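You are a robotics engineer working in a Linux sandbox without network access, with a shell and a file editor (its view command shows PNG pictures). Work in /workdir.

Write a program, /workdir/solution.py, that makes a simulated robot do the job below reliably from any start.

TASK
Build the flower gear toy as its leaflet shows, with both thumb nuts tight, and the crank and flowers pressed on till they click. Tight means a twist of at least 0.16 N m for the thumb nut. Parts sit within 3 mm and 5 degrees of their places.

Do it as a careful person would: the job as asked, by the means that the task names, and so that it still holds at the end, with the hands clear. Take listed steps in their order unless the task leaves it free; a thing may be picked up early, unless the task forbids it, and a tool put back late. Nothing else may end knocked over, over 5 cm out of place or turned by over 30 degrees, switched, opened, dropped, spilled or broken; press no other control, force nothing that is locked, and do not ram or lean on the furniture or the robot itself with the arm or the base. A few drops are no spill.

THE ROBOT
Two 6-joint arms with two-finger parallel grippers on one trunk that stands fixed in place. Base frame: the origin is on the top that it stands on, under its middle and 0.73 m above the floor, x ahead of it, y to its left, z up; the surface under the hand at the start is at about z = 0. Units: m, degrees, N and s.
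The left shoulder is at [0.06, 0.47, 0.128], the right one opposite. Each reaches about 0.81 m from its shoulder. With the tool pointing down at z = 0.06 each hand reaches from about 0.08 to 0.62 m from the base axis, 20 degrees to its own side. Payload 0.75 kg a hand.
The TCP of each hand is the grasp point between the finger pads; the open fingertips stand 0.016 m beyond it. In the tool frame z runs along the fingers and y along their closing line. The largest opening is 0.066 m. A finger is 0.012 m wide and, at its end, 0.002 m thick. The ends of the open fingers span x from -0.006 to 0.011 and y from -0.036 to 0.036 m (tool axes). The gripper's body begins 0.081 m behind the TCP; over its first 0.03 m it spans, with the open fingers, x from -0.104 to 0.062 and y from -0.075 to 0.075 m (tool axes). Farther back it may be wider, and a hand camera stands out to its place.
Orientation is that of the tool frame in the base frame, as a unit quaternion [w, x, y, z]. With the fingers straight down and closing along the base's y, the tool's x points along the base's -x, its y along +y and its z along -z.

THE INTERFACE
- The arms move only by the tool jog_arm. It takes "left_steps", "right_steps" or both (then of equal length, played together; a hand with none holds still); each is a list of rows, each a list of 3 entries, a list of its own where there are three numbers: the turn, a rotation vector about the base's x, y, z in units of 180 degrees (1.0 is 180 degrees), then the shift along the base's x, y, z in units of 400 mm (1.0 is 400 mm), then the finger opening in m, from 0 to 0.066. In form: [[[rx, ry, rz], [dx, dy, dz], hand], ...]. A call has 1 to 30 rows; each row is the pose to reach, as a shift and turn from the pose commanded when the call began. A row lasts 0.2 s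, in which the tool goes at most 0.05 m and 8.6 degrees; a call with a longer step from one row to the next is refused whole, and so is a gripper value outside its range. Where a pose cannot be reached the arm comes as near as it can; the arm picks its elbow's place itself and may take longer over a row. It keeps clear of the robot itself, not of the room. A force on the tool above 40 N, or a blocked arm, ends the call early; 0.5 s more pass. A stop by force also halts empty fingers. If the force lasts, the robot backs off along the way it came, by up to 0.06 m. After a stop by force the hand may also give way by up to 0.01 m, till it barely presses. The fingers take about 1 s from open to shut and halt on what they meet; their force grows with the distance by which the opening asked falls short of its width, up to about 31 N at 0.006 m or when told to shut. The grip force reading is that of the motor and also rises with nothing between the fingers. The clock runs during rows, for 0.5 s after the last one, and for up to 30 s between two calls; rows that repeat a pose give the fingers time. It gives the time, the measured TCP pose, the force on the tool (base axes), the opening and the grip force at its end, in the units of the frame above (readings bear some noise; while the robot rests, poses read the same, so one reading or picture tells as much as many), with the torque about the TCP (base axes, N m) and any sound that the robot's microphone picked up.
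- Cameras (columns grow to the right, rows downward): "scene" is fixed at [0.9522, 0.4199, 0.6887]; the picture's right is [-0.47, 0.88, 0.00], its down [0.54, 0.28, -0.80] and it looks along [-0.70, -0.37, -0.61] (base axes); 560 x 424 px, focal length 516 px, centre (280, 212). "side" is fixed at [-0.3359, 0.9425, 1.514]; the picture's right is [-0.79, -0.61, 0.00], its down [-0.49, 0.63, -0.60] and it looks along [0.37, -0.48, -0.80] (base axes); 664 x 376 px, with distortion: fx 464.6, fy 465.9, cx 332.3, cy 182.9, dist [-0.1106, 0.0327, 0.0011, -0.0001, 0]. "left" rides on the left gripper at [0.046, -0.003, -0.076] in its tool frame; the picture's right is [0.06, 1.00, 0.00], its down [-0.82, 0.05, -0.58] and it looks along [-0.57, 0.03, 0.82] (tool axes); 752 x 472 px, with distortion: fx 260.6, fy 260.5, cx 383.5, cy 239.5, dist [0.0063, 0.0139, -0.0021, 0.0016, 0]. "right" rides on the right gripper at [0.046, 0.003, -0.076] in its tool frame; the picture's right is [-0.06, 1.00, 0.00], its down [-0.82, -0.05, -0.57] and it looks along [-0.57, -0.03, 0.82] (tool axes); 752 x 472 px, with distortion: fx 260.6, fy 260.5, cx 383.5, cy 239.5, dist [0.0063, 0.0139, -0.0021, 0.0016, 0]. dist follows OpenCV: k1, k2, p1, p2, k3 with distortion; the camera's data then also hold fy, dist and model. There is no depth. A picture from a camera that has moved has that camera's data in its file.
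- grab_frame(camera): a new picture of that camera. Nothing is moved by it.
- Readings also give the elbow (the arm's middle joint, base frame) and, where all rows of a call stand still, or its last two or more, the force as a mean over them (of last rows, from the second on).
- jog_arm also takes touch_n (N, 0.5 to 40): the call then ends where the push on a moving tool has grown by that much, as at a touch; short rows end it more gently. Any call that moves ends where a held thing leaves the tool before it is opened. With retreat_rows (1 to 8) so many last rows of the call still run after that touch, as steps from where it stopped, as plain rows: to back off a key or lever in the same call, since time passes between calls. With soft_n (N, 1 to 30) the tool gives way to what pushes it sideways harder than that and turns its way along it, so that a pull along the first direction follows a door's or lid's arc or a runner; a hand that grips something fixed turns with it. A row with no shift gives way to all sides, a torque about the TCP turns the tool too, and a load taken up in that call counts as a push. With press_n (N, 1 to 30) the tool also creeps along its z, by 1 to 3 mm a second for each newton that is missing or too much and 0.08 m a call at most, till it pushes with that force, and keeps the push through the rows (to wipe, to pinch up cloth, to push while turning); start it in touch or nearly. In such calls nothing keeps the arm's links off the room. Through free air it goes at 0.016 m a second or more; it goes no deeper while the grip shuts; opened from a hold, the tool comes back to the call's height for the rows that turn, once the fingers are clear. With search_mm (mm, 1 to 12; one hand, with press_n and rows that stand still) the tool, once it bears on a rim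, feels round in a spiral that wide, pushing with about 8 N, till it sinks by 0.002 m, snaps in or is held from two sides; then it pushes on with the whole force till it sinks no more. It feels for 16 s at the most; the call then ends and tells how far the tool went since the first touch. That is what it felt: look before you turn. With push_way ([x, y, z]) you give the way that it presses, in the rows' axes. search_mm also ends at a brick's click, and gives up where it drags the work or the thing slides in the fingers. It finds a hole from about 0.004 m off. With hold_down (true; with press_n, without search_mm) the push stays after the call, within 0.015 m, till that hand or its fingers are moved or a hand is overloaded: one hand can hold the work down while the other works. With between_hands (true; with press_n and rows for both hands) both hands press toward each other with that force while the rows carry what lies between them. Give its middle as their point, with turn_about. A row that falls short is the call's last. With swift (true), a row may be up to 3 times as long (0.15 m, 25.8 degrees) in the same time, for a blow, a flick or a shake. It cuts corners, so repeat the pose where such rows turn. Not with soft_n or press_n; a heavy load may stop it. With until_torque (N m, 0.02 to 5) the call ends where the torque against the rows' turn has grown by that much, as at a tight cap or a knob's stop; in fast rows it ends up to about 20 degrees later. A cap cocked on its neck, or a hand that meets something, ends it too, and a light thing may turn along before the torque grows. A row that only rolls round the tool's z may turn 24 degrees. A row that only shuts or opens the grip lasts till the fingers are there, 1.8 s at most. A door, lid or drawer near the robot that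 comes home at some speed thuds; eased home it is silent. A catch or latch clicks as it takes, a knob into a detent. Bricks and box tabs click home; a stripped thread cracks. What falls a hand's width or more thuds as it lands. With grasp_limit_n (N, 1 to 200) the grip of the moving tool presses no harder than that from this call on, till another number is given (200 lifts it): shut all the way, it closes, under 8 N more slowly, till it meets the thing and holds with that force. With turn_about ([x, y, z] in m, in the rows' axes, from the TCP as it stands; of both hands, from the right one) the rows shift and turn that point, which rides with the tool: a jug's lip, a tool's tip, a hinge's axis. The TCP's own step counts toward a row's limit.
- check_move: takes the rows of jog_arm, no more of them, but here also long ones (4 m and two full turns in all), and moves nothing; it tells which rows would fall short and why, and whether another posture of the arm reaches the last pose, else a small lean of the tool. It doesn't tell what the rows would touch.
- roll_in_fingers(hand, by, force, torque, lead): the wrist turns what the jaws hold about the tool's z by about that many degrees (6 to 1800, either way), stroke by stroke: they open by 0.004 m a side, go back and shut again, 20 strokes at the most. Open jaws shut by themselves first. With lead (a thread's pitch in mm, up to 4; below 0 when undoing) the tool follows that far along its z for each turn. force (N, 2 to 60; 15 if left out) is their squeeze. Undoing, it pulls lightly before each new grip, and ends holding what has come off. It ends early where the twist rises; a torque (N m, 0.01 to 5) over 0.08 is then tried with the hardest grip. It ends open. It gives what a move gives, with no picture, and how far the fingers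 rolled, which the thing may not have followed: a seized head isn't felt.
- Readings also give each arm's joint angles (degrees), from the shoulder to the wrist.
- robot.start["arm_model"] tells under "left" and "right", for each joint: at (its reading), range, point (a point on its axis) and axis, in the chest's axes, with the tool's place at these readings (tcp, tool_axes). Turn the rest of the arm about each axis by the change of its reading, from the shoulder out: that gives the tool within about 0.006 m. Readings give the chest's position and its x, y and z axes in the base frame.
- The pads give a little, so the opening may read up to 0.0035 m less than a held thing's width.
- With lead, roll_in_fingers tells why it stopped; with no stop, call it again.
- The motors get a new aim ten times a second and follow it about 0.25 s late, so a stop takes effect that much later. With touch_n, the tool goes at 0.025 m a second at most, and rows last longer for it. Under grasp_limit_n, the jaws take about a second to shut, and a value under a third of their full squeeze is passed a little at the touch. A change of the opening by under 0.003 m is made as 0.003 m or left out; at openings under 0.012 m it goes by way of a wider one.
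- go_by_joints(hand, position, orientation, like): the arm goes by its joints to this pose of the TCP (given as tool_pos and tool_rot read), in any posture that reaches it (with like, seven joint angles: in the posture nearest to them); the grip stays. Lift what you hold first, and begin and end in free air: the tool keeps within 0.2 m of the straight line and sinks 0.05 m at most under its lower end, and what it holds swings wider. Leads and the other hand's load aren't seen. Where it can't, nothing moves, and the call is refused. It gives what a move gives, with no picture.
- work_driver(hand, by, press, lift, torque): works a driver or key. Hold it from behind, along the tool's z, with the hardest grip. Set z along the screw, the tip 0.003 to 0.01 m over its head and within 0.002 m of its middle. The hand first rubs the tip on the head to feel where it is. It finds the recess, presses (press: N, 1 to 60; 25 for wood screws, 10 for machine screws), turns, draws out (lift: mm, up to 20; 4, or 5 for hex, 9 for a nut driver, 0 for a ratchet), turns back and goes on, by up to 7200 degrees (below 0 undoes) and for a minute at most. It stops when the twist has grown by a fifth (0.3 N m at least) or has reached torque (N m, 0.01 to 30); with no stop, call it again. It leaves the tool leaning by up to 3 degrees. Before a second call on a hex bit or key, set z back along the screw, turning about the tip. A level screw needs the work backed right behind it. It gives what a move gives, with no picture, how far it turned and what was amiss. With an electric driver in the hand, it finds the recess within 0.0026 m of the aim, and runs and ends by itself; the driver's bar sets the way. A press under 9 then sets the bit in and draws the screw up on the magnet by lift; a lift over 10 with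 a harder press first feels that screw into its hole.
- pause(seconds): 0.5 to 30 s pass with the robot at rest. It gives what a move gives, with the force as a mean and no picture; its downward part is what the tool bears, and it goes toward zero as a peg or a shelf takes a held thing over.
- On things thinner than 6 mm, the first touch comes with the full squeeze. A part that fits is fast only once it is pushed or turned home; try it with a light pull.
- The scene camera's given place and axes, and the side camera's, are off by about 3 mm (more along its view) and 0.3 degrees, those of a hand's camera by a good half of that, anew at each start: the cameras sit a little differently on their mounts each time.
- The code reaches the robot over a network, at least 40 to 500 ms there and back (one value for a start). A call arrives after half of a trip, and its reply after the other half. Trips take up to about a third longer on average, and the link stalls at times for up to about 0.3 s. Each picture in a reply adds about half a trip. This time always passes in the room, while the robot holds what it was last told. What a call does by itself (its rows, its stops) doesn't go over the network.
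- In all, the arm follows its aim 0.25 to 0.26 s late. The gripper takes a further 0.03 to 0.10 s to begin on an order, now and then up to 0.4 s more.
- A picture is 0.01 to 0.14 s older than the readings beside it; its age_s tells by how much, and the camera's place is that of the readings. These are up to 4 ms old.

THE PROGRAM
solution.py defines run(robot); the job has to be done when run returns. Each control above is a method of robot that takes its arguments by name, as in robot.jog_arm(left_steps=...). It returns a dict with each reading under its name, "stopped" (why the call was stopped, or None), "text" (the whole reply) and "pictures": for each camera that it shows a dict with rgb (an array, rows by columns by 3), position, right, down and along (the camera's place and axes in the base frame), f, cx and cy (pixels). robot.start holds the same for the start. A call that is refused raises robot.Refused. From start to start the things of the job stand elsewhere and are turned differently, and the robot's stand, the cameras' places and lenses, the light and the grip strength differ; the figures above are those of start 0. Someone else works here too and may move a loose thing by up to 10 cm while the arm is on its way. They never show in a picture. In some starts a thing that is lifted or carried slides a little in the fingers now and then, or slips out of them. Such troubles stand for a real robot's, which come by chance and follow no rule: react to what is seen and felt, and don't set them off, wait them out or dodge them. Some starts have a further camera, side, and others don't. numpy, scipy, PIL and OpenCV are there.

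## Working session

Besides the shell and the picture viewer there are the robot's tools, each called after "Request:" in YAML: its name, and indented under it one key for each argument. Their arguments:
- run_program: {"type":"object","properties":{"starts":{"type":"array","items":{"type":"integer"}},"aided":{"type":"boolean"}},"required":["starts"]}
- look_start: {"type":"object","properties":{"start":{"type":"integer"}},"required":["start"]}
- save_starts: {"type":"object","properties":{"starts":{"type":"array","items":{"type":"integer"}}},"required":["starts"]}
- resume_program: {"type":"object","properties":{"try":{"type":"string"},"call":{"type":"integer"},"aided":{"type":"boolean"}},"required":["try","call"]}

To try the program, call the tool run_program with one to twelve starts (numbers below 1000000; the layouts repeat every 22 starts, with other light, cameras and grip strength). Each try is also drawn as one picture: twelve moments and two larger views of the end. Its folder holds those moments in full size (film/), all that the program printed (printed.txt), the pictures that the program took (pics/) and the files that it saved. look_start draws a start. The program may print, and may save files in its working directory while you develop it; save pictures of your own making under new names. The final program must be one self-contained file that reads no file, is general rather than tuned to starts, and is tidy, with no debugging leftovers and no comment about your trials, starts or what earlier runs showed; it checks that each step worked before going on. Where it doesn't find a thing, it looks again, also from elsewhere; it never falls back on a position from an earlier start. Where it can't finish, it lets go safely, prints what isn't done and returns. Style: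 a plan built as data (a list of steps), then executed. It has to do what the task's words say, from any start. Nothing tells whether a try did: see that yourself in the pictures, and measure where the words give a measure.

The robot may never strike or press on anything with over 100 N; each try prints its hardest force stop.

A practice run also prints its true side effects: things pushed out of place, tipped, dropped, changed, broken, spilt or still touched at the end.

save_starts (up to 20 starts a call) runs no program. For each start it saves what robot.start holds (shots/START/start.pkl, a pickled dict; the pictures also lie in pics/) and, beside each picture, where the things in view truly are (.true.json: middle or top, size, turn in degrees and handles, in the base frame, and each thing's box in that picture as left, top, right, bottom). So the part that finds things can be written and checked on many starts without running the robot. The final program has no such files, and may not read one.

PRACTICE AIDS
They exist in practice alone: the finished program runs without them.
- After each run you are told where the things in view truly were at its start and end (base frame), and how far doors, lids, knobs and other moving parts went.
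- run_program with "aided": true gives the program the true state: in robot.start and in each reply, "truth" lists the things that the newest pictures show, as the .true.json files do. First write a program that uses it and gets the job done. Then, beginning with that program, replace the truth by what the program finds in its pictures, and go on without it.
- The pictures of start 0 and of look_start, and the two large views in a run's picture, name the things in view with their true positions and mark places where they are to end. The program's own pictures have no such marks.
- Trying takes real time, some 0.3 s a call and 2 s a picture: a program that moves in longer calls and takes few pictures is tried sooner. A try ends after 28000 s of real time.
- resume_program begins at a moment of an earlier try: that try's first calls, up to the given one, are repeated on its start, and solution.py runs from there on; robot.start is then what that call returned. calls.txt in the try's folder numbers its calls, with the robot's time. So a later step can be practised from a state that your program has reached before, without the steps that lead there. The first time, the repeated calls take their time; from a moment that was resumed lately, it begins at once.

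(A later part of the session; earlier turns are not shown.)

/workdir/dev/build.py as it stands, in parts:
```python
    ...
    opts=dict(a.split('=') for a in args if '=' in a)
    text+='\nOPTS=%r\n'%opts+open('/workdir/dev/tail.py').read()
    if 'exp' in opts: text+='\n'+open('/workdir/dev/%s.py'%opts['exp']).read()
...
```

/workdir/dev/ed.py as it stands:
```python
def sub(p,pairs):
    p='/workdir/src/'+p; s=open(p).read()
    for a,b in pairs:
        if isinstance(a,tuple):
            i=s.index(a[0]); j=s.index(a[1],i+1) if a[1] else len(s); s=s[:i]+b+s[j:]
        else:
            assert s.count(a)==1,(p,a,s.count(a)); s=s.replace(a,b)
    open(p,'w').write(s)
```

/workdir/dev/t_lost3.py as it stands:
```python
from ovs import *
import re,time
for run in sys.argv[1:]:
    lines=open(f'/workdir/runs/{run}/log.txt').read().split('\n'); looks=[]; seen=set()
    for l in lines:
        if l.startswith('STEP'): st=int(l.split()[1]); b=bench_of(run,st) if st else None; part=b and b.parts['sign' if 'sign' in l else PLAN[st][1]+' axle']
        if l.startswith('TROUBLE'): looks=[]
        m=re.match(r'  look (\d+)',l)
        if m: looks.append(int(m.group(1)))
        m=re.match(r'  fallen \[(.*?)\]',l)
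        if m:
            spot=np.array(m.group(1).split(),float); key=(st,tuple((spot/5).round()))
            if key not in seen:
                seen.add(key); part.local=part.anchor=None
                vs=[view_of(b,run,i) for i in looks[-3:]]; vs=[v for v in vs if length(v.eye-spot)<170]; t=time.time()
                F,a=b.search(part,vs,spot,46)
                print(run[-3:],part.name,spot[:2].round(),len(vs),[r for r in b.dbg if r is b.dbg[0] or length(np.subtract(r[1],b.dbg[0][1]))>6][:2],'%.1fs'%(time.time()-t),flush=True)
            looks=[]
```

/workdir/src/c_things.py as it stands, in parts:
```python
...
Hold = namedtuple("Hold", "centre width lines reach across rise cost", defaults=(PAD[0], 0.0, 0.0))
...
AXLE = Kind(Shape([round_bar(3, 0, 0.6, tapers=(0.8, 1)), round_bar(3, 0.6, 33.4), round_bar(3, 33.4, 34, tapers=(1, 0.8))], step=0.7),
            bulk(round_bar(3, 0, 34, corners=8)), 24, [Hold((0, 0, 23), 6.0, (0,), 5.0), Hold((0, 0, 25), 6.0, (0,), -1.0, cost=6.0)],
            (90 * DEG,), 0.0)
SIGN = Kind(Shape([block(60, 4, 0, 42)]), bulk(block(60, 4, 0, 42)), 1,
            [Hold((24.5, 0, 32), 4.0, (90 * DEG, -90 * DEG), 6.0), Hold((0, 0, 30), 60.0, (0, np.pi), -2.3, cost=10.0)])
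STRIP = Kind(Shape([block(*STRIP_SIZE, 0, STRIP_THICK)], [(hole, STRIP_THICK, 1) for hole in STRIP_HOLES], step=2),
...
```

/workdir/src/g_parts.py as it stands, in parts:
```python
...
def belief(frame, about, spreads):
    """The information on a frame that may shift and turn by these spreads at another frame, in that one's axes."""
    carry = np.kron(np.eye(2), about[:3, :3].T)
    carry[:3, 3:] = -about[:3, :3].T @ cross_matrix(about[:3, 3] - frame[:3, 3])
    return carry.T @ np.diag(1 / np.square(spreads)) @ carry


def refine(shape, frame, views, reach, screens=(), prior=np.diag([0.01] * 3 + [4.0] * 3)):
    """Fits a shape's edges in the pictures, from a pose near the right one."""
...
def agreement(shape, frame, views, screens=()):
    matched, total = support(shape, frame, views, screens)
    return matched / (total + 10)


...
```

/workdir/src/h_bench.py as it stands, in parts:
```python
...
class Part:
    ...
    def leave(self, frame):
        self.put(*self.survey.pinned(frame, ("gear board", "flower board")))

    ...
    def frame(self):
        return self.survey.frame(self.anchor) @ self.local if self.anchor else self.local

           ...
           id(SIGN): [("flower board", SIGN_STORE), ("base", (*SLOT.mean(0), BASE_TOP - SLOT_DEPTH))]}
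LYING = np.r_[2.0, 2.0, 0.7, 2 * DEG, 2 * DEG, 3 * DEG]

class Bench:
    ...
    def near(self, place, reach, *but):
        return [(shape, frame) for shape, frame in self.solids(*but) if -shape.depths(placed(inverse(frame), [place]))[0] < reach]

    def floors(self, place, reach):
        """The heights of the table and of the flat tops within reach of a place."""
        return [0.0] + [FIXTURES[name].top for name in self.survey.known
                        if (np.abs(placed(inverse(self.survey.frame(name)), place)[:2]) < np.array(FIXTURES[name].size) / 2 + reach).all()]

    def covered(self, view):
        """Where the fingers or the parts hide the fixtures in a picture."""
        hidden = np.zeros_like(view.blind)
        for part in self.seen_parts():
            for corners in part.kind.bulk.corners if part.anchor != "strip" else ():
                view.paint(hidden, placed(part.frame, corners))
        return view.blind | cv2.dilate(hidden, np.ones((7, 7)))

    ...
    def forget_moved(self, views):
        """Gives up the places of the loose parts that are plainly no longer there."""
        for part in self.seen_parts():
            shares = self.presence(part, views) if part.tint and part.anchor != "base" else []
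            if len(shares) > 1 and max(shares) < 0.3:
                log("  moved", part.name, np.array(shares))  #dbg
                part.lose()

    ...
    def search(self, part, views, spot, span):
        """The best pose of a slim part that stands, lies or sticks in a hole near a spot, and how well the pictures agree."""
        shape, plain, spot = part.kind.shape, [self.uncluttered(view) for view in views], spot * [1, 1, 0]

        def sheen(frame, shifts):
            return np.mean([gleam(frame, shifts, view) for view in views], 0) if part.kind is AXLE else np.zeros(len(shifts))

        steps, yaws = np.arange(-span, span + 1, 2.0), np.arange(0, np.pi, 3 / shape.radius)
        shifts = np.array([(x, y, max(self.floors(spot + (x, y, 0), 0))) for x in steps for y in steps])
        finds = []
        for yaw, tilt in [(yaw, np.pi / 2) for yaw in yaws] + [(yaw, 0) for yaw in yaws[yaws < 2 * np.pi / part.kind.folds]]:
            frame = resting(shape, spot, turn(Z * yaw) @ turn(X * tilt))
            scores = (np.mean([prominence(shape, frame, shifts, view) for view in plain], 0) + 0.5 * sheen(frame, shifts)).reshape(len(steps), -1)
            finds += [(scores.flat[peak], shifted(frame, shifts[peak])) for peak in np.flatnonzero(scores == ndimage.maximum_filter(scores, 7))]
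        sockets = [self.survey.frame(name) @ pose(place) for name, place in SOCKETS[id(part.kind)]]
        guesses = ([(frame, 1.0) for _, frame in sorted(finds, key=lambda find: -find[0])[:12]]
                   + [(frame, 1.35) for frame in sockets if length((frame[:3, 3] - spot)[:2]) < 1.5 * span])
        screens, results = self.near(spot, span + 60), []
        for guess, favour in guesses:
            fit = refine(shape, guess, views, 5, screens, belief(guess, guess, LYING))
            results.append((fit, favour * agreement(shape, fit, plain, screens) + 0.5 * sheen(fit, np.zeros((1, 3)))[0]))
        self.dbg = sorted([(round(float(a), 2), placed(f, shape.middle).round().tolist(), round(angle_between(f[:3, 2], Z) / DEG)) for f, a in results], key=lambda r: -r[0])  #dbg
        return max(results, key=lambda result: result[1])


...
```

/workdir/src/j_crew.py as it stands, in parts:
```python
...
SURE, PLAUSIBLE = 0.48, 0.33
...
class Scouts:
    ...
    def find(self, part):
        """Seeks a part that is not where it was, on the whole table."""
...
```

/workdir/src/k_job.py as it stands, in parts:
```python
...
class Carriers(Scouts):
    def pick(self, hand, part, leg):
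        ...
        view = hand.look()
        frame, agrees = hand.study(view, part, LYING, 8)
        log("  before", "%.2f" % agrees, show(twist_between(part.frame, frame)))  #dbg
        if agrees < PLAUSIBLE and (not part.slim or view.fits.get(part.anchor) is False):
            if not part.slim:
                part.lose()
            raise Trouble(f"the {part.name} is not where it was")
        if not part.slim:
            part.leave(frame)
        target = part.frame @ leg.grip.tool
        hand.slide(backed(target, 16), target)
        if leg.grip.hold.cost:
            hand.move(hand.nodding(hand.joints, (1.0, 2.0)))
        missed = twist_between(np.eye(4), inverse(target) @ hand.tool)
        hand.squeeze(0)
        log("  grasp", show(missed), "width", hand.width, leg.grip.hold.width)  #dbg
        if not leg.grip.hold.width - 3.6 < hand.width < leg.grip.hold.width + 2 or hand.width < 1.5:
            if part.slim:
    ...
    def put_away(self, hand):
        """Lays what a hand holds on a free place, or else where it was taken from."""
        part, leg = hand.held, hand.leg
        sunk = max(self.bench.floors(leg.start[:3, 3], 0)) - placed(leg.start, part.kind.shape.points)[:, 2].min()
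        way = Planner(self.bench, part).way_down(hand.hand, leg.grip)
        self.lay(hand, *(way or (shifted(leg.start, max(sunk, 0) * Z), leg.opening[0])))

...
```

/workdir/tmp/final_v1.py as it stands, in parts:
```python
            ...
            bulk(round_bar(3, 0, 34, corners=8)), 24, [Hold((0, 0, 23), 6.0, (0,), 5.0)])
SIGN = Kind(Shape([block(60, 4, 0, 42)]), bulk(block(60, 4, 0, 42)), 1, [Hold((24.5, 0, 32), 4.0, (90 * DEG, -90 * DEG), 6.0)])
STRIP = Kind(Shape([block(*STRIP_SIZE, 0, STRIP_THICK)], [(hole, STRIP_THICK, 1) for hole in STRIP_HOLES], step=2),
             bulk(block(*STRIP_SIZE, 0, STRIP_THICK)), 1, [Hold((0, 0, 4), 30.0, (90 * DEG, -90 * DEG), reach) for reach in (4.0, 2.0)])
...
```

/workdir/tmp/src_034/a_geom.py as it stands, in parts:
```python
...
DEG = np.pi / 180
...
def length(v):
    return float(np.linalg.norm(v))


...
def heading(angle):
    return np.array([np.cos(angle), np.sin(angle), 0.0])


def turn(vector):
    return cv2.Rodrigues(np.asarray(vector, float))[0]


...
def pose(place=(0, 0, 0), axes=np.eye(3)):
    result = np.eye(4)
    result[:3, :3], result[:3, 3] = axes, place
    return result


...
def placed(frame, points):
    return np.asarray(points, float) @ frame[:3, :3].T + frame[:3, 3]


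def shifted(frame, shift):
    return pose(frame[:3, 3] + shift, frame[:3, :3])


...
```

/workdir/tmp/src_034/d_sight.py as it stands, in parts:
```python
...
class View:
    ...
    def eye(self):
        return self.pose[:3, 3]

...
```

```bash
cd /workdir/dev; cat > /tmp/e4.py <<'EOF'
import sys; sys.path.insert(0,'/workdir/dev')
from ed import sub
sub('c_things.py',[('''24, [Hold((0, 0, 23), 6.0, (0,), 5.0), Hold((0, 0, 25), 6.0, (0,), -1.0, cost=6.0)],
            (90 * DEG,), 0.0)''','''24,
            [Hold((0, 0, 23), 6.0, (0,), 5.0)] + [Hold((0, 0, 25), 6.0, (0,), reach, cost=6.0) for reach in (1.0, -1.0)], (90 * DEG,), 0.0)'''),
('''[Hold((24.5, 0, 32), 4.0, (90 * DEG, -90 * DEG), 6.0), Hold((0, 0, 30), 60.0, (0, np.pi), -2.3, cost=10.0)])''',
'''[Hold((24.5, 0, 32), 4.0, (90 * DEG, -90 * DEG), 6.0)]
            + [Hold((0, 0, 30), 60.0, (0, np.pi), reach, cost=cost) for reach, cost in ((0.5, 8.0), (-1.0, 10.0), (-2.3, 12.0))])''')])
sub('h_bench.py',[('max(shares) < 0.3:','max(shares) < 0.45:')])
EOF
python3 /tmp/e4.py; grep -n -A2 "^AXLE = \|^SIGN = " ../src/c_things.py; grep -E "TROUBLE|DROP| leg|fallen|before|grasp|lies|peck|upright|down|inspected" ../runs/045_start157/log.txt | sed -n '/DROP sign/,$p' | cut -c1-150 | head -40; cd ..; python3 dev/build.py exp=exp9
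```

```text
86:AXLE = Kind(Shape([round_bar(3, 0, 0.6, tapers=(0.8, 1)), round_bar(3, 0.6, 33.4), round_bar(3, 33.4, 34, tapers=(1, 0.8))], step=0.7),
87-            bulk(round_bar(3, 0, 34, corners=8)), 24,
88-            [Hold((0, 0, 23), 6.0, (0,), 5.0)] + [Hold((0, 0, 25), 6.0, (0,), reach, cost=6.0) for reach in (1.0, -1.0)], (90 * DEG,), 0.0)
89:SIGN = Kind(Shape([block(60, 4, 0, 42)]), bulk(block(60, 4, 0, 42)), 1,
90-            [Hold((24.5, 0, 32), 4.0, (90 * DEG, -90 * DEG), 6.0)]
91-            + [Hold((0, 0, 30), 60.0, (0, np.pi), reach, cost=cost) for reach, cost in ((0.5, 8.0), (-1.0, 10.0), (-2.3, 12.0))])
DROP sign [ 235.65 -350.55   26.04]
TROUBLE fit_sign () call 243 dropped on purpose 
  fallen [ 236.44 -351.24   17.  ] [(0.48, [232.0, -352.0, 26.0], 1), (0.35, [232.0, -353.0, 36.0], 4), (0.26, [229.0, -354.0, 37.0], 4)]
  fallen [ 316.44 -351.24   17.  ] [(0.01, [304.0, -395.0, 18.0], 91), (0.01, [314.0, -380.0, 38.0], 4), (0.01, [295.0, -362.0, 18.0], 90)]
  fallen [ 276.44 -281.96   17.  ] [(0.05, [314.0, -234.0, 18.0], 91), (0.04, [324.0, -243.0, 19.0], 92), (0.03, [303.0, -245.0, 18.0], 90)]
  fallen [ 196.44 -281.96   17.  ] [(0.13, [222.0, -327.0, 38.0], 2), (0.12, [236.0, -328.0, 38.0], 3), (0.1, [240.0, -316.0, 38.0], 3)]
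  fallen [ 156.44 -351.24   17.  ] [(0.12, [190.0, -329.0, 21.0], 3), (0.11, [190.0, -343.0, 21.0], 3), (0.09, [190.0, -315.0, 21.0], 2)]
  fallen [ 196.44 -420.52   17.  ] [(0.19, [240.0, -382.0, 38.0], 1), (0.16, [242.0, -388.0, 38.0], 1), (0.16, [239.0, -392.0, 38.0], 1)]
  fallen [ 276.44 -420.52   17.  ] [(0.21, [232.0, -377.0, 37.0], 3), (0.2, [230.0, -384.0, 38.0], 1), (0.12, [237.0, -383.0, 38.0], 0)]
  plan 7.4 1 legs, checks 2
 leg right hold 4.0 from [ 231.5  -351.82    5.32] tilt0 yaw-90 to [249.    39.29  10.  ] tilt0 yaw-89 (17.0, 12.0)
  before 0.59 [-0.72 -2.71  0.28 -0.97  0.01 -1.51]
  grasp [-0.06 -0.36  1.01  0.2  -0.24 -0.  ] width 2.7 4.0
  peck [-0. -0.] [-0.6  -1.37 -1.75 -0.44  0.12  0.21] [-2.0, -5.6, 2.4]
  upright [ 2.62 -0.89 13.47  1.09 -0.53  0.28] [-0.7, -2.2, 11.1]
  down [ 4.29  2.95  6.35  1.07 -0.35 -0.13] [-2.6, -9.8, 10.3]
  inspected 0.52 [ 0.09 -1.58 11.02 -0.07  2.28 -0.03]
TROUBLE fit_sign () call 333 the sign is not right in its place 
  plan 5.6 1 legs, checks 2
 leg left hold 4.0 from [249.12  37.72  21.02] tilt2 yaw-89 to [249.06  39.26  10.  ] tilt0 yaw-89 (17.0, 12.0)
  before 0.21 [ 1.04 -1.2   0.01  0.33 -1.33  4.88]
  grasp [ 0.98  0.65 -0.69  0.2   0.12  0.05] width 2.7 4.0
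  peck [-0. -0.] [-1.24  0.65  2.73  0.09  0.07  0.28] [-3.7, 8.8, 5.7]
  upright [-1.93 -5.59  9.33 -0.6  -0.33 -0.03] [3.7, -10.5, 4.8]
  down [-1.59 -6.28  9.26 -0.77 -0.25  0.1 ] [-3.4, 8.8, 18.2]
TROUBLE fit_sign () call 366 the sign does not go down into its slot 
  peck [-0. -0.] [ 0.27  1.55 -1.01  0.6   0.16 -0.12] [-1.9, 3.8, 1.7]
  upright [ 0.73 -1.14  4.57  0.3   0.12  0.01] [2.1, -4.3, 0.3]
  down [ 0.17 -0.25 -4.13  0.33  0.14  0.  ] [-2.2, 5.7, 2.6]
  inspected 0.73 [ 0.03 -0.1  -1.04  0.23 -0.09  0.24]
2393 lines
```

Request:
run_program:
  starts: [152,153,154,155,158,159]
  aided: true

```text
start 152: the program ran to its end; ended at 1763 s after 672 calls; force stops 0; side effects: none; picture: runs/046_start152/film.png
truly, at the start (base frame, m): gear toy base middle [0.284, -0.02, 0.027], turned -87.0 degrees; green hub gear middle [0.244, 0.406, 0.034], turned 177.0 degrees; red hub gear middle [0.345, 0.365, 0.034], turned -72.0 degrees; yellow hub gear middle [0.242, 0.314, 0.034], turned -31.0 degrees; blue hub gear middle [0.349, 0.215, 0.034], turned -38.0 degrees; pink hub gear middle [0.352, 0.29, 0.034], turned -21.0 degrees; bridge strip middle [0.394, -0.019, 0.018], turned -91.0 degrees; gift sign middle [0.235, -0.4, 0.026], turned -90.0 degrees; green crank middle [0.321, -0.496, 0.008], turned -92.0 degrees; red flower middle [0.268, -0.408, 0.028], turned 87.0 degrees; yellow flower middle [0.455, -0.179, 0.011], turned -129.0 degrees; blue flower middle [0.281, -0.335, 0.028], turned -18.0 degrees; pink flower middle [0.492, -0.453, 0.011], turned 116.0 degrees; thumb nut middle [0.178, -0.211, 0.007], turned 108.0 degrees; thumb nut middle [0.366, -0.378, 0.024], turned 46.0 degrees; bridge rest middle [0.394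, -0.019, 0.007], turned -91.0 degrees
truly, at the end (base frame, m): gear toy base middle [0.283, -0.024, 0.027], turned -87.0 degrees; steel axle middle [0.29, 0.071, 0.027], turned -5.0 degrees; green hub gear middle [0.244, 0.408, 0.034], turned 177.0 degrees; steel axle middle [0.293, 0.02, 0.027], turned -51.0 degrees; red hub gear middle [0.344, 0.366, 0.034], turned -72.0 degrees; steel axle middle [0.191, 0.287, 0.022], turned -89.0 degrees; yellow hub gear middle [0.241, 0.316, 0.034], turned -31.0 degrees; steel axle middle [0.192, 0.247, 0.022], turned -89.0 degrees; blue hub gear middle [0.348, 0.216, 0.034], turned -38.0 degrees; pink hub gear middle [0.351, 0.291, 0.034], turned -21.0 degrees; bridge strip middle [0.394, -0.019, 0.018], turned -91.0 degrees; gift sign middle [0.239, -0.026, 0.031], turned -87.0 degrees; green crank middle [0.321, -0.496, 0.008], turned -92.0 degrees; red flower middle [0.268, -0.408, 0.028], turned 87.0 degrees; yellow flower middle [0.455, -0.179, 0.011], turned -129.0 degrees; blue flower middle [0.281, -0.335, 0.028], turned -18.0 degrees
fit axle green: dropped on purpose
fit axle green: the green axle could not be turned the right way up
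fit axle green: the green axle could not be turned the right way up
fit axle green: the green axle could not be turned the right way up
fit axle red: dropped on purpose
fit sign: dropped on purpose
fit sign: the sign is not right in its place
fit sign: the sign does not go down into its slot
fit sign: the sign does not go down into its slot
fit sign: the sign does not go down into its slot

start 153: the program ran to its end; ended at 1108 s after 454 calls; force stops 0; side effects: none; picture: runs/046_start153/film.png
truly, at the start (base frame, m): gear toy base middle [0.28, -0.025, 0.027], turned -90.0 degrees; green hub gear middle [0.286, 0.182, 0.034], turned -17.0 degrees; red hub gear middle [0.371, 0.405, 0.034], turned -170.0 degrees; yellow hub gear middle [0.296, 0.3, 0.034], turned -111.0 degrees; blue hub gear middle [0.385, 0.222, 0.034], turned -36.0 degrees; pink hub gear middle [0.386, 0.297, 0.034], turned -19.0 degrees; bridge strip middle [0.393, -0.029, 0.018], turned -94.0 degrees; gift sign middle [0.235, -0.4, 0.026], turned -90.0 degrees; green crank middle [0.38, -0.414, 0.025], turned 118.0 degrees; red flower middle [0.291, -0.269, 0.028], turned 18.0 degrees; yellow flower middle [0.41, -0.286, 0.028], turned 160.0 degrees; blue flower middle [0.355, -0.353, 0.028], turned 53.0 degrees; pink flower middle [0.211, -0.477, 0.013], turned 62.0 degrees; thumb nut middle [0.183, -0.171, 0.007], turned 66.0 degrees; thumb nut middle [0.408, -0.473, 0.013], turned -173.0 degrees; bridge rest middle [0.393, -0.029, 0.007], turned -94.0 degrees
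truly, at the end (base frame, m): gear toy base middle [0.28, -0.026, 0.027], turned -90.0 degrees; green hub gear middle [0.286, 0.182, 0.034], turned -17.0 degrees; steel axle middle [0.291, 0.016, 0.027], turned -79.0 degrees; red hub gear middle [0.37, 0.405, 0.034], turned -170.0 degrees; yellow hub gear middle [0.296, 0.301, 0.034], turned -110.0 degrees; steel axle middle [0.228, 0.247, 0.022], turned -86.0 degrees; blue hub gear middle [0.385, 0.222, 0.034], turned -35.0 degrees; steel axle middle [0.23, 0.207, 0.022], turned -86.0 degrees; pink hub gear middle [0.385, 0.297, 0.034], turned -18.0 degrees; bridge strip middle [0.393, -0.029, 0.018], turned -94.0 degrees; gift sign middle [0.236, -0.027, 0.031], turned -90.0 degrees; green crank middle [0.379, -0.414, 0.025], turned 118.0 degrees; red flower middle [0.29, -0.269, 0.028], turned 18.0 degrees; yellow flower middle [0.409, -0.286, 0.028], turned 160.0 degrees; blue flower middle [0.354, -0.353, 0.028], turned 53.0 degrees; pink flower middle [0.211, -0.477, 0.013], turned 62.0 degrees
fit axle green: dropped on purpose
fit axle red: dropped on purpose
fit axle red: the red axle could not be turned the right way up
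fit axle red: the fingers did not close on the red axle
fit sign: dropped on purpose

start 154: the program ran to its end; ended at 1645 s after 643 calls; force stops 0; side effects: none; picture: runs/046_start154/film.png
truly, at the start (base frame, m): gear toy base middle [0.283, -0.021, 0.027], turned -92.0 degrees; steel axle middle [0.225, 0.37, 0.022], turned -90.0 degrees; green hub gear middle [0.282, 0.22, 0.034], turned 115.0 degrees; steel axle middle [0.225, 0.33, 0.022], turned -90.0 degrees; red hub gear middle [0.41, 0.419, 0.031], turned -84.0 degrees; yellow hub gear middle [0.32, 0.391, 0.034], turned -133.0 degrees; blue hub gear middle [0.38, 0.215, 0.034], turned -39.0 degrees; pink hub gear middle [0.376, 0.305, 0.034], turned -134.0 degrees; bridge strip middle [0.403, -0.043, 0.018], turned -89.0 degrees; gift sign middle [0.235, -0.4, 0.026], turned -90.0 degrees; green crank middle [0.282, -0.345, 0.025], turned -24.0 degrees; red flower middle [0.328, -0.25, 0.028], turned -172.0 degrees; yellow flower middle [0.412, -0.294, 0.028], turned -161.0 degrees; blue flower middle [0.391, -0.36, 0.028], turned 25.0 degrees; pink flower middle [0.335, -0.459, 0.028], turned -97.0 degrees; thumb nut middle [0.177, -0.017, 0.007], turned 170.0 degrees
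truly, at the end (base frame, m): gear toy base middle [0.283, -0.023, 0.027], turned -92.0 degrees; steel axle middle [0.298, 0.071, 0.027], turned 38.0 degrees; green hub gear middle [0.282, 0.22, 0.034], turned 115.0 degrees; steel axle middle [0.296, 0.019, 0.027], turned -73.0 degrees; red hub gear middle [0.411, 0.434, 0.027], turned -80.0 degrees; steel axle middle [0.225, 0.291, 0.022], turned -90.0 degrees; yellow hub gear middle [0.32, 0.391, 0.034], turned -134.0 degrees; blue hub gear middle [0.38, 0.215, 0.034], turned -39.0 degrees; pink hub gear middle [0.376, 0.305, 0.034], turned -135.0 degrees; bridge strip middle [0.403, -0.043, 0.018], turned -89.0 degrees; gift sign middle [0.239, -0.022, 0.031], turned -92.0 degrees; green crank middle [0.281, -0.345, 0.025], turned -24.0 degrees; red flower middle [0.328, -0.25, 0.028], turned -172.0 degrees; yellow flower middle [0.412, -0.294, 0.028], turned -161.0 degrees; blue flower middle [0.391, -0.36, 0.028], turned 25.0 degrees; pink flower middle [0.334, -0.459, 0.028], turned -97.0 degrees
fit axle green: dropped on purpose
fit axle green: the green axle could not be turned the right way up
fit axle green: the green axle is not where it was
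fit axle green: the green axle could not be turned the right way up
fit axle green: the fingers did not close on the green axle
fit axle red: dropped on purpose
fit sign: dropped on purpose
fit sign: the sign could not be turned the right way up

start 155: the program ran to its end; ended at 1433 s after 521 calls; force stops 0; side effects: none; picture: runs/046_start155/film.png
truly, at the start (base frame, m): gear toy base middle [0.284, -0.035, 0.027], turned -93.0 degrees; steel axle middle [0.225, 0.37, 0.022], turned -90.0 degrees; green hub gear middle [0.289, 0.174, 0.034], turned 175.0 degrees; red hub gear middle [0.409, 0.373, 0.034], turned 107.0 degrees; yellow hub gear middle [0.279, 0.329, 0.034], turned 117.0 degrees; blue hub gear middle [0.388, 0.266, 0.034], turned 168.0 degrees; pink hub gear middle [0.309, 0.46, 0.011], turned 160.0 degrees; bridge strip middle [0.394, -0.011, 0.018], turned -91.0 degrees; gift sign middle [0.242, -0.427, 0.026], turned -89.0 degrees; green crank middle [0.375, -0.47, 0.025], turned -70.0 degrees; red flower middle [0.284, -0.436, 0.028], turned -64.0 degrees; yellow flower middle [0.418, -0.366, 0.028], turned 12.0 degrees; blue flower middle [0.349, -0.408, 0.028], turned -1.0 degrees; pink flower middle [0.342, -0.315, 0.028], turned 170.0 degrees; thumb nut middle [0.179, -0.023, 0.007], turned -97.0 degrees; thumb nut middle [0.288, -0.266, 0.024], turned -12.0 degrees
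truly, at the end (base frame, m): gear toy base middle [0.284, -0.035, 0.027], turned -93.0 degrees; green hub gear middle [0.29, 0.167, 0.034], turned 176.0 degrees; steel axle middle [0.229, 0.321, 0.028], turned -81.0 degrees; red hub gear middle [0.407, 0.368, 0.034], turned 107.0 degrees; steel axle middle [0.224, 0.283, 0.022], turned -89.0 degrees; yellow hub gear middle [0.278, 0.322, 0.034], turned 117.0 degrees; steel axle middle [0.225, 0.243, 0.022], turned -89.0 degrees; blue hub gear middle [0.388, 0.261, 0.034], turned 169.0 degrees; steel axle middle [0.225, 0.203, 0.022], turned -89.0 degrees; pink hub gear middle [0.309, 0.46, 0.011], turned 160.0 degrees; bridge strip middle [0.394, -0.011, 0.018], turned -91.0 degrees; gift sign middle [0.242, -0.427, 0.026], turned -89.0 degrees; green crank middle [0.375, -0.47, 0.025], turned -70.0 degrees; red flower middle [0.284, -0.436, 0.028], turned -64.0 degrees; yellow flower middle [0.418, -0.366, 0.028], turned 12.0 degrees; blue flower middle [0.349, -0.408, 0.028], turned -1.0 degrees
fit axle green: dropped on purpose
fit axle red: the red axle is not where it was
fit axle red: dropped on purpose
fit axle red: the red axle was not found
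fit axle red: the red axle was not found
fit axle red: the red axle was not found
fit axle red: the red axle was not found
fit axle red: the red axle was not found
GAVE UP at 2 fit_axle ['red']

start 158: the program ran to its end; ended at 760 s after 350 calls; force stops 0; side effects: none; picture: runs/046_start158/film.png
truly, at the start (base frame, m): gear toy base middle [0.28, -0.025, 0.027], turned -90.0 degrees; green hub gear middle [0.284, 0.193, 0.034], turned -45.0 degrees; red hub gear middle [0.379, 0.354, 0.034], turned -70.0 degrees; yellow hub gear middle [0.277, 0.353, 0.034], turned -143.0 degrees; blue hub gear middle [0.403, 0.179, 0.034], turned 98.0 degrees; pink hub gear middle [0.387, 0.279, 0.034], turned -19.0 degrees; bridge strip middle [0.403, -0.043, 0.018], turned -90.0 degrees; gift sign middle [0.235, -0.4, 0.026], turned -90.0 degrees; green crank middle [0.289, -0.449, 0.025], turned -10.0 degrees; red flower middle [0.368, -0.238, 0.028], turned 2.0 degrees; yellow flower middle [0.373, -0.515, 0.011], turned -119.0 degrees; blue flower middle [0.187, -0.42, 0.015], turned -67.0 degrees; pink flower middle [0.433, -0.292, 0.015], turned 21.0 degrees; thumb nut middle [0.247, -0.199, 0.014], turned -163.0 degrees; thumb nut middle [0.274, -0.326, 0.024], turned -65.0 degrees; bridge rest middle [0.403, -0.043, 0.007], turned -90.0 degrees
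truly, at the end (base frame, m): 
fit axle green: dropped on purpose
fit axle red: dropped on purpose
fit sign: dropped on purpose

start 159: the program ran to its end; ended at 615 s after 313 calls; force stops 0; side effects: none; picture: runs/046_start159/film.png
truly, at the start (base frame, m): gear toy base middle [0.286, -0.019, 0.027], turned -94.0 degrees; green hub gear middle [0.282, 0.238, 0.034], turned -88.0 degrees; red hub gear middle [0.37, 0.415, 0.032], turned 84.0 degrees; yellow hub gear middle [0.281, 0.397, 0.034], turned 110.0 degrees; blue hub gear middle [0.368, 0.211, 0.034], turned -37.0 degrees; pink hub gear middle [0.37, 0.286, 0.034], turned -20.0 degrees; bridge strip middle [0.4, -0.025, 0.018], turned -90.0 degrees; gift sign middle [0.235, -0.4, 0.026], turned -90.0 degrees; green crank middle [0.429, -0.212, 0.008], turned -77.0 degrees; red flower middle [0.392, -0.296, 0.028], turned -66.0 degrees; yellow flower middle [0.337, -0.391, 0.028], turned 115.0 degrees; blue flower middle [0.413, -0.428, 0.028], turned 27.0 degrees; pink flower middle [0.311, -0.222, 0.028], turned -126.0 degrees; thumb nut middle [0.18, -0.248, 0.007], turned 56.0 degrees; thumb nut middle [0.221, -0.337, 0.024], turned 12.0 degrees; gear toy leaflet middle [0.542, 0.057, 0.133], turned -91.0 degrees
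truly, at the end (base frame, m): gear toy base middle [0.284, -0.018, 0.027], turned -93.0 degrees; steel axle middle [0.302, 0.075, 0.027], turned -72.0 degrees; green hub gear middle [0.282, 0.239, 0.034], turned -88.0 degrees; steel axle middle [0.298, 0.024, 0.027], turned -61.0 degrees; red hub gear middle [0.37, 0.415, 0.032], turned 84.0 degrees; yellow hub gear middle [0.281, 0.398, 0.034], turned 110.0 degrees; steel axle middle [0.212, 0.241, 0.022], turned -88.0 degrees; blue hub gear middle [0.368, 0.211, 0.034], turned -37.0 degrees; steel axle middle [0.213, 0.201, 0.022], turned -88.0 degrees; pink hub gear middle [0.37, 0.286, 0.034], turned -20.0 degrees; bridge strip middle [0.4, -0.025, 0.018], turned -90.0 degrees; gift sign middle [0.241, -0.016, 0.031], turned -93.0 degrees; green crank middle [0.429, -0.212, 0.008], turned -77.0 degrees; red flower middle [0.39, -0.297, 0.028], turned -66.0 degrees; yellow flower middle [0.335, -0.391, 0.028], turned 115.0 degrees; blue flower middle [0.411, -0.429, 0.028], turned 27.0 degrees
fit axle green: dropped on purpose
fit axle red: dropped on purpose
fit sign: dropped on purpose
fit sign: the sign is not right in its place
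```

```bash
cd /workdir; grep -E "TROUBLE|DROP| leg|plan|lies" runs/046_start152/log.txt | sed -n '/DROP green/,/STEP 2/p' | cut -c1-125 | head -28; echo; grep -E "TROUBLE|DROP| leg|fallen|lies|peck|down" runs/046_start155/log.txt | sed -n '/DROP green/,$p' | cut -c1-150 | head -24;  echo; grep -E "TROUBLE|DROP| leg|fallen|before|grasp|peck|upright|down|inspected" runs/046_start152/log.txt | sed -n '/DROP sign/,$p' | cut -c1-130 | head -28
```

```text
DROP green axle [191.59 368.95  26.11]
TROUBLE fit_axle ('green',) call 77 dropped on purpose 
  plan 34.4 3 legs, checks 1709
 leg left hold 6.0 from [191.39 368.06  18.68] tilt0 yaw-12 to [280.28 268.5   20.  ] tilt0 yaw-30 (19.0, 14.0)
  lies 0.32 [1.16 1.51 0.04 0.16 0.27 0.4 ]
  plan 43.2 3 legs, checks 1687
 leg left hold 6.0 from [311.41 255.03  18.57] tilt0 yaw-29 to [156.5  -14.72   3.  ] tilt0 yaw-120 (19.0, 14.0)
  lies 0.32 [ 0.19 -0.15  0.38 -0.69  0.4   1.16]
  plan 52.1 3 legs, checks 2136
 leg right hold 6.0 from [156.9  -13.95   1.5 ] tilt0 yaw61 to [ 126.5  -189.72    3.  ] tilt0 yaw60 (19.0, 14.0)
  lies 0.38 [ 2.35 -0.57 -0.02  0.02  0.    1.75]
  plan 62.5 3 legs, checks 2029
 leg right hold 6.0 from [ 129.34 -191.1    -0.05] tilt0 yaw62 to [ 126.5  -189.72    3.  ] tilt0 yaw60 (19.0, 14.0)
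  lies 0.37 [ 1.91 -0.94 -0.04  0.28 -0.11  1.08]
  plan 71.0 3 legs, checks 2050
 leg right hold 6.0 from [ 143.71 -162.87    0.04] tilt0 yaw61 to [ 149.72 -166.5     3.  ] tilt0 yaw30 (19.0, 14.0)
  lies 0.36 [ 0.24  0.72 -0.2  -0.16  0.17 -1.1 ]
  plan 80.1 3 legs, checks 2030
 leg right hold 6.0 from [ 151.99 -171.02    0.06] tilt1 yaw29 to [ 149.72 -166.5     3.  ] tilt0 yaw30 (19.0, 14.0)
  lies 0.39 [ 1.68 -1.15 -0.03  0.22 -0.26 -1.36]
TROUBLE fit_axle ('green',) call 184 the green axle could not be turned the right way up 
  plan 34.9 3 legs, checks 2027
 leg right hold 6.0 from [ 121.47 -185.64    0.16] tilt0 yaw28 to [ 126.5  -189.72    3.  ] tilt0 yaw60 (19.0, 14.0)
  lies 0.34 [ 1.97 -1.88 -0.05 -0.47  0.21  2.72]
  plan 46.9 3 legs, checks 2327
 leg right hold 6.0 from [ 143.89 -162.19   -0.01] tilt0 yaw63 to [ 149.72 -166.5     3.  ] tilt0 yaw30 (19.0, 14.0)
  lies 0.43 [ 1.57 -1.    0.56  0.66 -1.08 -0.76]
  plan 53.5 3 legs, checks 2015

DROP green axle [224.43 368.95  27.82]
TROUBLE fit_axle ('green',) call 71 dropped on purpose 
  fallen [224.74 368.54  17.  ] [(0.23, [197.0, 376.0, 4.0], 90), (0.23, [197.0, 365.0, 5.0], 90), (0.2, [197.0, 357.0, 5.0], 90)]
  fallen [304.74 368.54  17.  ] [(0.78, [290.0, 404.0, 19.0], 88), (0.3, [279.0, 406.0, 21.0], 89), (0.25, [292.0, 402.0, 34.0], 0)]
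  plan 28.0 2 legs, checks 971
 leg left hold 6.0 from [274.15 410.18  18.45] tilt40 yaw159 to [150. 190.   0.] tilt50 yaw-105 (19.0, 14.0)
  lies 0.72 [-0.81  0.9  -0.59  0.85 -0.87 -0.8 ]
  plan 7.1 1 legs, checks 2
 leg left hold 6.0 from [148.11 195.44  -0.21] tilt2 yaw-75 to [302.61  57.36  10.  ] tilt0 yaw-18 (19.0, 14.0)
  peck [-0. -0.] [-0.1   0.47  7.16  0.25  0.23 -0.11] [-0.7, 2.3, 2.8]
  down [ 0.13  0.39 -0.44  0.06 -0.02 -0.19] [-3.1, 6.5, 8.8]
  fallen [302.71  57.25  17.  ] [(0.7, [303.0, 57.0, 26.0], 0), (0.5, [303.0, 57.0, 40.0], 1), (0.5, [303.0, 57.0, 40.0], 1)]
  plan 4.1 1 legs, checks 2
 leg left hold 6.0 from [226.21 328.     6.  ] tilt0 yaw-44 to [299.41   5.76  10.  ] tilt0 yaw-18 (19.0, 14.0)
TROUBLE fit_axle ('red',) call 142 the red axle is not where it was 
  plan 4.1 1 legs, checks 2
 leg left hold 6.0 from [225.01 321.17   6.  ] tilt0 yaw-14 to [299.37   5.72  10.  ] tilt0 yaw-18 (19.0, 14.0)
DROP red axle [226.09 323.48  27.25]
TROUBLE fit_axle ('red',) call 171 dropped on purpose 
  fallen [227.01 323.19  17.  ] [(0.33, [237.0, 314.0, 18.0], 87), (0.27, [237.0, 318.0, 34.0], 1), (0.23, [247.0, 310.0, 22.0], 89)]
  fallen [307.01 323.19  17.  ] [(0.07, [300.0, 325.0, 18.0], 91), (0.03, [276.0, 297.0, 18.0], 91), (0.02, [262.0, 307.0, 19.0], 90)]
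  fallen [267.01 392.47  17.  ] [(0.13, [307.0, 405.0, 1.0], 90), (0.12, [280.0, 407.0, 1.0], 91), (0.1, [269.0, 405.0, 0.0], 91)]
  fallen [187.01 392.47  17.  ] [(0.16, [225.0, 362.0, 23.0], 1), (0.06, [166.0, 438.0, 5.0], 89), (0.04, [164.0, 436.0, 4.0], 90)]
  fallen [147.01 323.19  17.  ] [(0.08, [194.0, 328.0, 5.0], 88), (0.06, [195.0, 319.0, 4.0], 93), (0.06, [192.0, 321.0, 7.0], 90)]

DROP sign [ 232.8  -401.19   26.55]
TROUBLE fit_sign () call 505 dropped on purpose 
  fallen [ 231.56 -401.33   17.  ] [(0.45, [235.0, -400.0, 27.0], 1), (0.26, [231.0, -401.0, 36.0], 3), (0.25, [235.0, -400.0, 39.
  fallen [ 311.56 -401.33   17.  ] [(0.12, [266.0, -392.0, 38.0], 4), (0.06, [275.0, -361.0, 38.0], 2), (0.06, [270.0, -359.0, 38.
  fallen [ 271.56 -332.05   17.  ] [(0.25, [235.0, -379.0, 38.0], 5), (0.11, [267.0, -372.0, 18.0], 90), (0.09, [246.0, -350.0, 38
  fallen [ 191.56 -332.05   17.  ] [(0.18, [238.0, -376.0, 38.0], 2), (0.13, [225.0, -378.0, 37.0], 3), (0.11, [238.0, -364.0, 38.
  fallen [ 271.56 -470.62   17.  ] [(0.16, [235.0, -424.0, 36.0], 1), (0.11, [263.0, -426.0, 37.0], 4), (0.1, [264.0, -423.0, 38.0
  plan 8.1 1 legs, checks 6
 leg right hold 4.0 from [ 234.84 -400.43    5.61] tilt11 yaw-89 to [241.91 -22.01  10.  ] tilt9 yaw-87 (17.0, 12.0)
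  before 0.75 [-2.07  1.67  0.39  2.39  1.66 -2.29]
  grasp [-0.01 -0.32  0.1   0.13  0.12 -0.13] width 3.0 4.0
  peck [-0. -0.] [-1.61 -1.01 -0.96 -0.37  0.21  0.06] [0.6, 1.8, 3.4]
  upright [-0.62 -2.44  3.73  0.32 -0.09 -0.07] [-1.1, -3.8, 2.1]
  down [-0.63 -1.79  2.94  0.27 -0.06 -0.06] [-3.4, -8.7, 13.0]
  inspected 0.80 [  0.36  -4.75   6.62 -14.54   0.09  -0.5 ]
TROUBLE fit_sign () call 581 the sign is not right in its place 
  plan 5.8 1 legs, checks 2
 leg right hold 4.0 from [242.37 -26.44  16.62] tilt14 yaw91 to [241.99 -21.72  10.  ] tilt0 yaw92 (17.0, 12.0)
  before 0.68 [ 0.28 -0.23 -0.07 -0.41 -1.16  0.24]
  grasp [ 0.03  0.44 -0.1  -0.26  0.3  -0.02] width 3.0 4.0
  peck [-0. -0.] [0.3  0.25 3.61 0.1  0.03 0.16] [-0.6, -1.9, 11.2]
  peck [0.6  0.03] [ 0.18 -0.19  3.59 -0.13  0.02  0.13] [-1.6, -5.1, 9.1]
  peck [1.2  0.05] [ 0.63  0.17  3.46  0.07 -0.03  0.1 ] [-1.5, -5.3, 9.9]
  upright [ 0.65 -1.91 10.73  0.73 -0.35  0.2 ] [-3.7, -7.7, 10.9]
  down [ 1.97  1.05 10.63  1.   -0.47 -0.14] [-3.2, -7.2, 21.3]
TROUBLE fit_sign () call 622 the sign does not go down into its slot 
  peck [-0. -0.] [ 0.12  0.3   3.34  0.03 -0.15  0.05] [-1.0, -3.5, 8.8]
  upright [ 1.34 -1.14 10.75  0.84 -0.28 -0.11] [-0.6, 0.8, 14.5]
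```

```bash
cd /workdir/dev; cat > /tmp/e5.py <<'EOF'
import sys; sys.path.insert(0,'/workdir/dev')
from ed import sub
sub('h_bench.py',[('''    def covered(self, view):''','''    def unsunk(self, shape, frame):
        """The pose, raised as far as it would lie sunk in the table or a board."""
        sunk = max(self.floors(placed(frame, shape.middle), 0)) - placed(frame, shape.points)[:, 2].min()
        return shifted(frame, max(sunk, 0) * Z)

    def covered(self, view):'''),
(('        guesses = ([(frame, 1.0)','        self.dbg = '),'''        sunk_in = [frame @ stuck for frame in sockets for stuck in STUCK if length((frame[:3, 3] - spot)[:2]) < 1.5 * span]
        screens, results = self.near(spot, span + 60), []
        for index, guess in enumerate(sunk_in + [frame for _, frame in sorted(finds, key=lambda find: -find[0])[:12]]):
            fit = refine(shape, guess, views, 5, screens, belief(guess, guess, LYING))
            agrees, shines = agreement(shape, fit, plain, screens), 0.5 * sheen(fit, np.zeros((1, 3)))[0]
            results.append((fit, 1.35 * agrees + shines) if index < len(sunk_in) else (self.unsunk(shape, fit), agrees + shines))
'''),
('''LYING = np.r_''','''STUCK = [np.eye(4)] + [pose(6 * Z, turn(12 * DEG * heading(k * np.pi / 3))) for k in range(6)]
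LYING = np.r_''')])
sub('k_job.py',[('''        part.leave(frame)
        if agrees < SURE and part.tint:''','''        part.leave(self.bench.unsunk(part.kind.shape, frame) if part.slim else frame)
        if agrees < SURE and part.tint:'''),
('''        sunk = max(self.bench.floors(leg.start[:3, 3], 0)) - placed(leg.start, part.kind.shape.points)[:, 2].min()
''',''),
('(shifted(leg.start, max(sunk, 0) * Z), leg.opening[0])','(self.bench.unsunk(part.kind.shape, leg.start), leg.opening[0])')])
EOF
python3 /tmp/e5.py; timeout 500 python3 t_lost3.py 046_start155 2>&1 | sed -n 1,5p; cd ..; python3 dev/build.py exp=exp9
```

```text
155 green axle [225. 369.] 3 [(0.25, [198.0, 379.0, 4.0], 90), (0.24, [198.0, 364.0, 4.0], 90)] 2.2s
155 green axle [305. 369.] 3 [(0.78, [291.0, 405.0, 21.0], 88), (0.27, [311.0, 403.0, 20.0], 91)] 2.0s
155 green axle [303.  57.] 3 [(0.72, [303.0, 57.0, 26.0], 1), (0.5, [303.0, 57.0, 41.0], 1)] 2.3s
155 red axle [227. 323.] 3 [(0.32, [237.0, 316.0, 34.0], 1), (0.32, [238.0, 314.0, 21.0], 87)] 2.5s
155 red axle [307. 323.] 3 [(0.24, [276.0, 306.0, 21.0], 90), (0.22, [283.0, 304.0, 20.0], 90)] 1.9s
2398 lines
```

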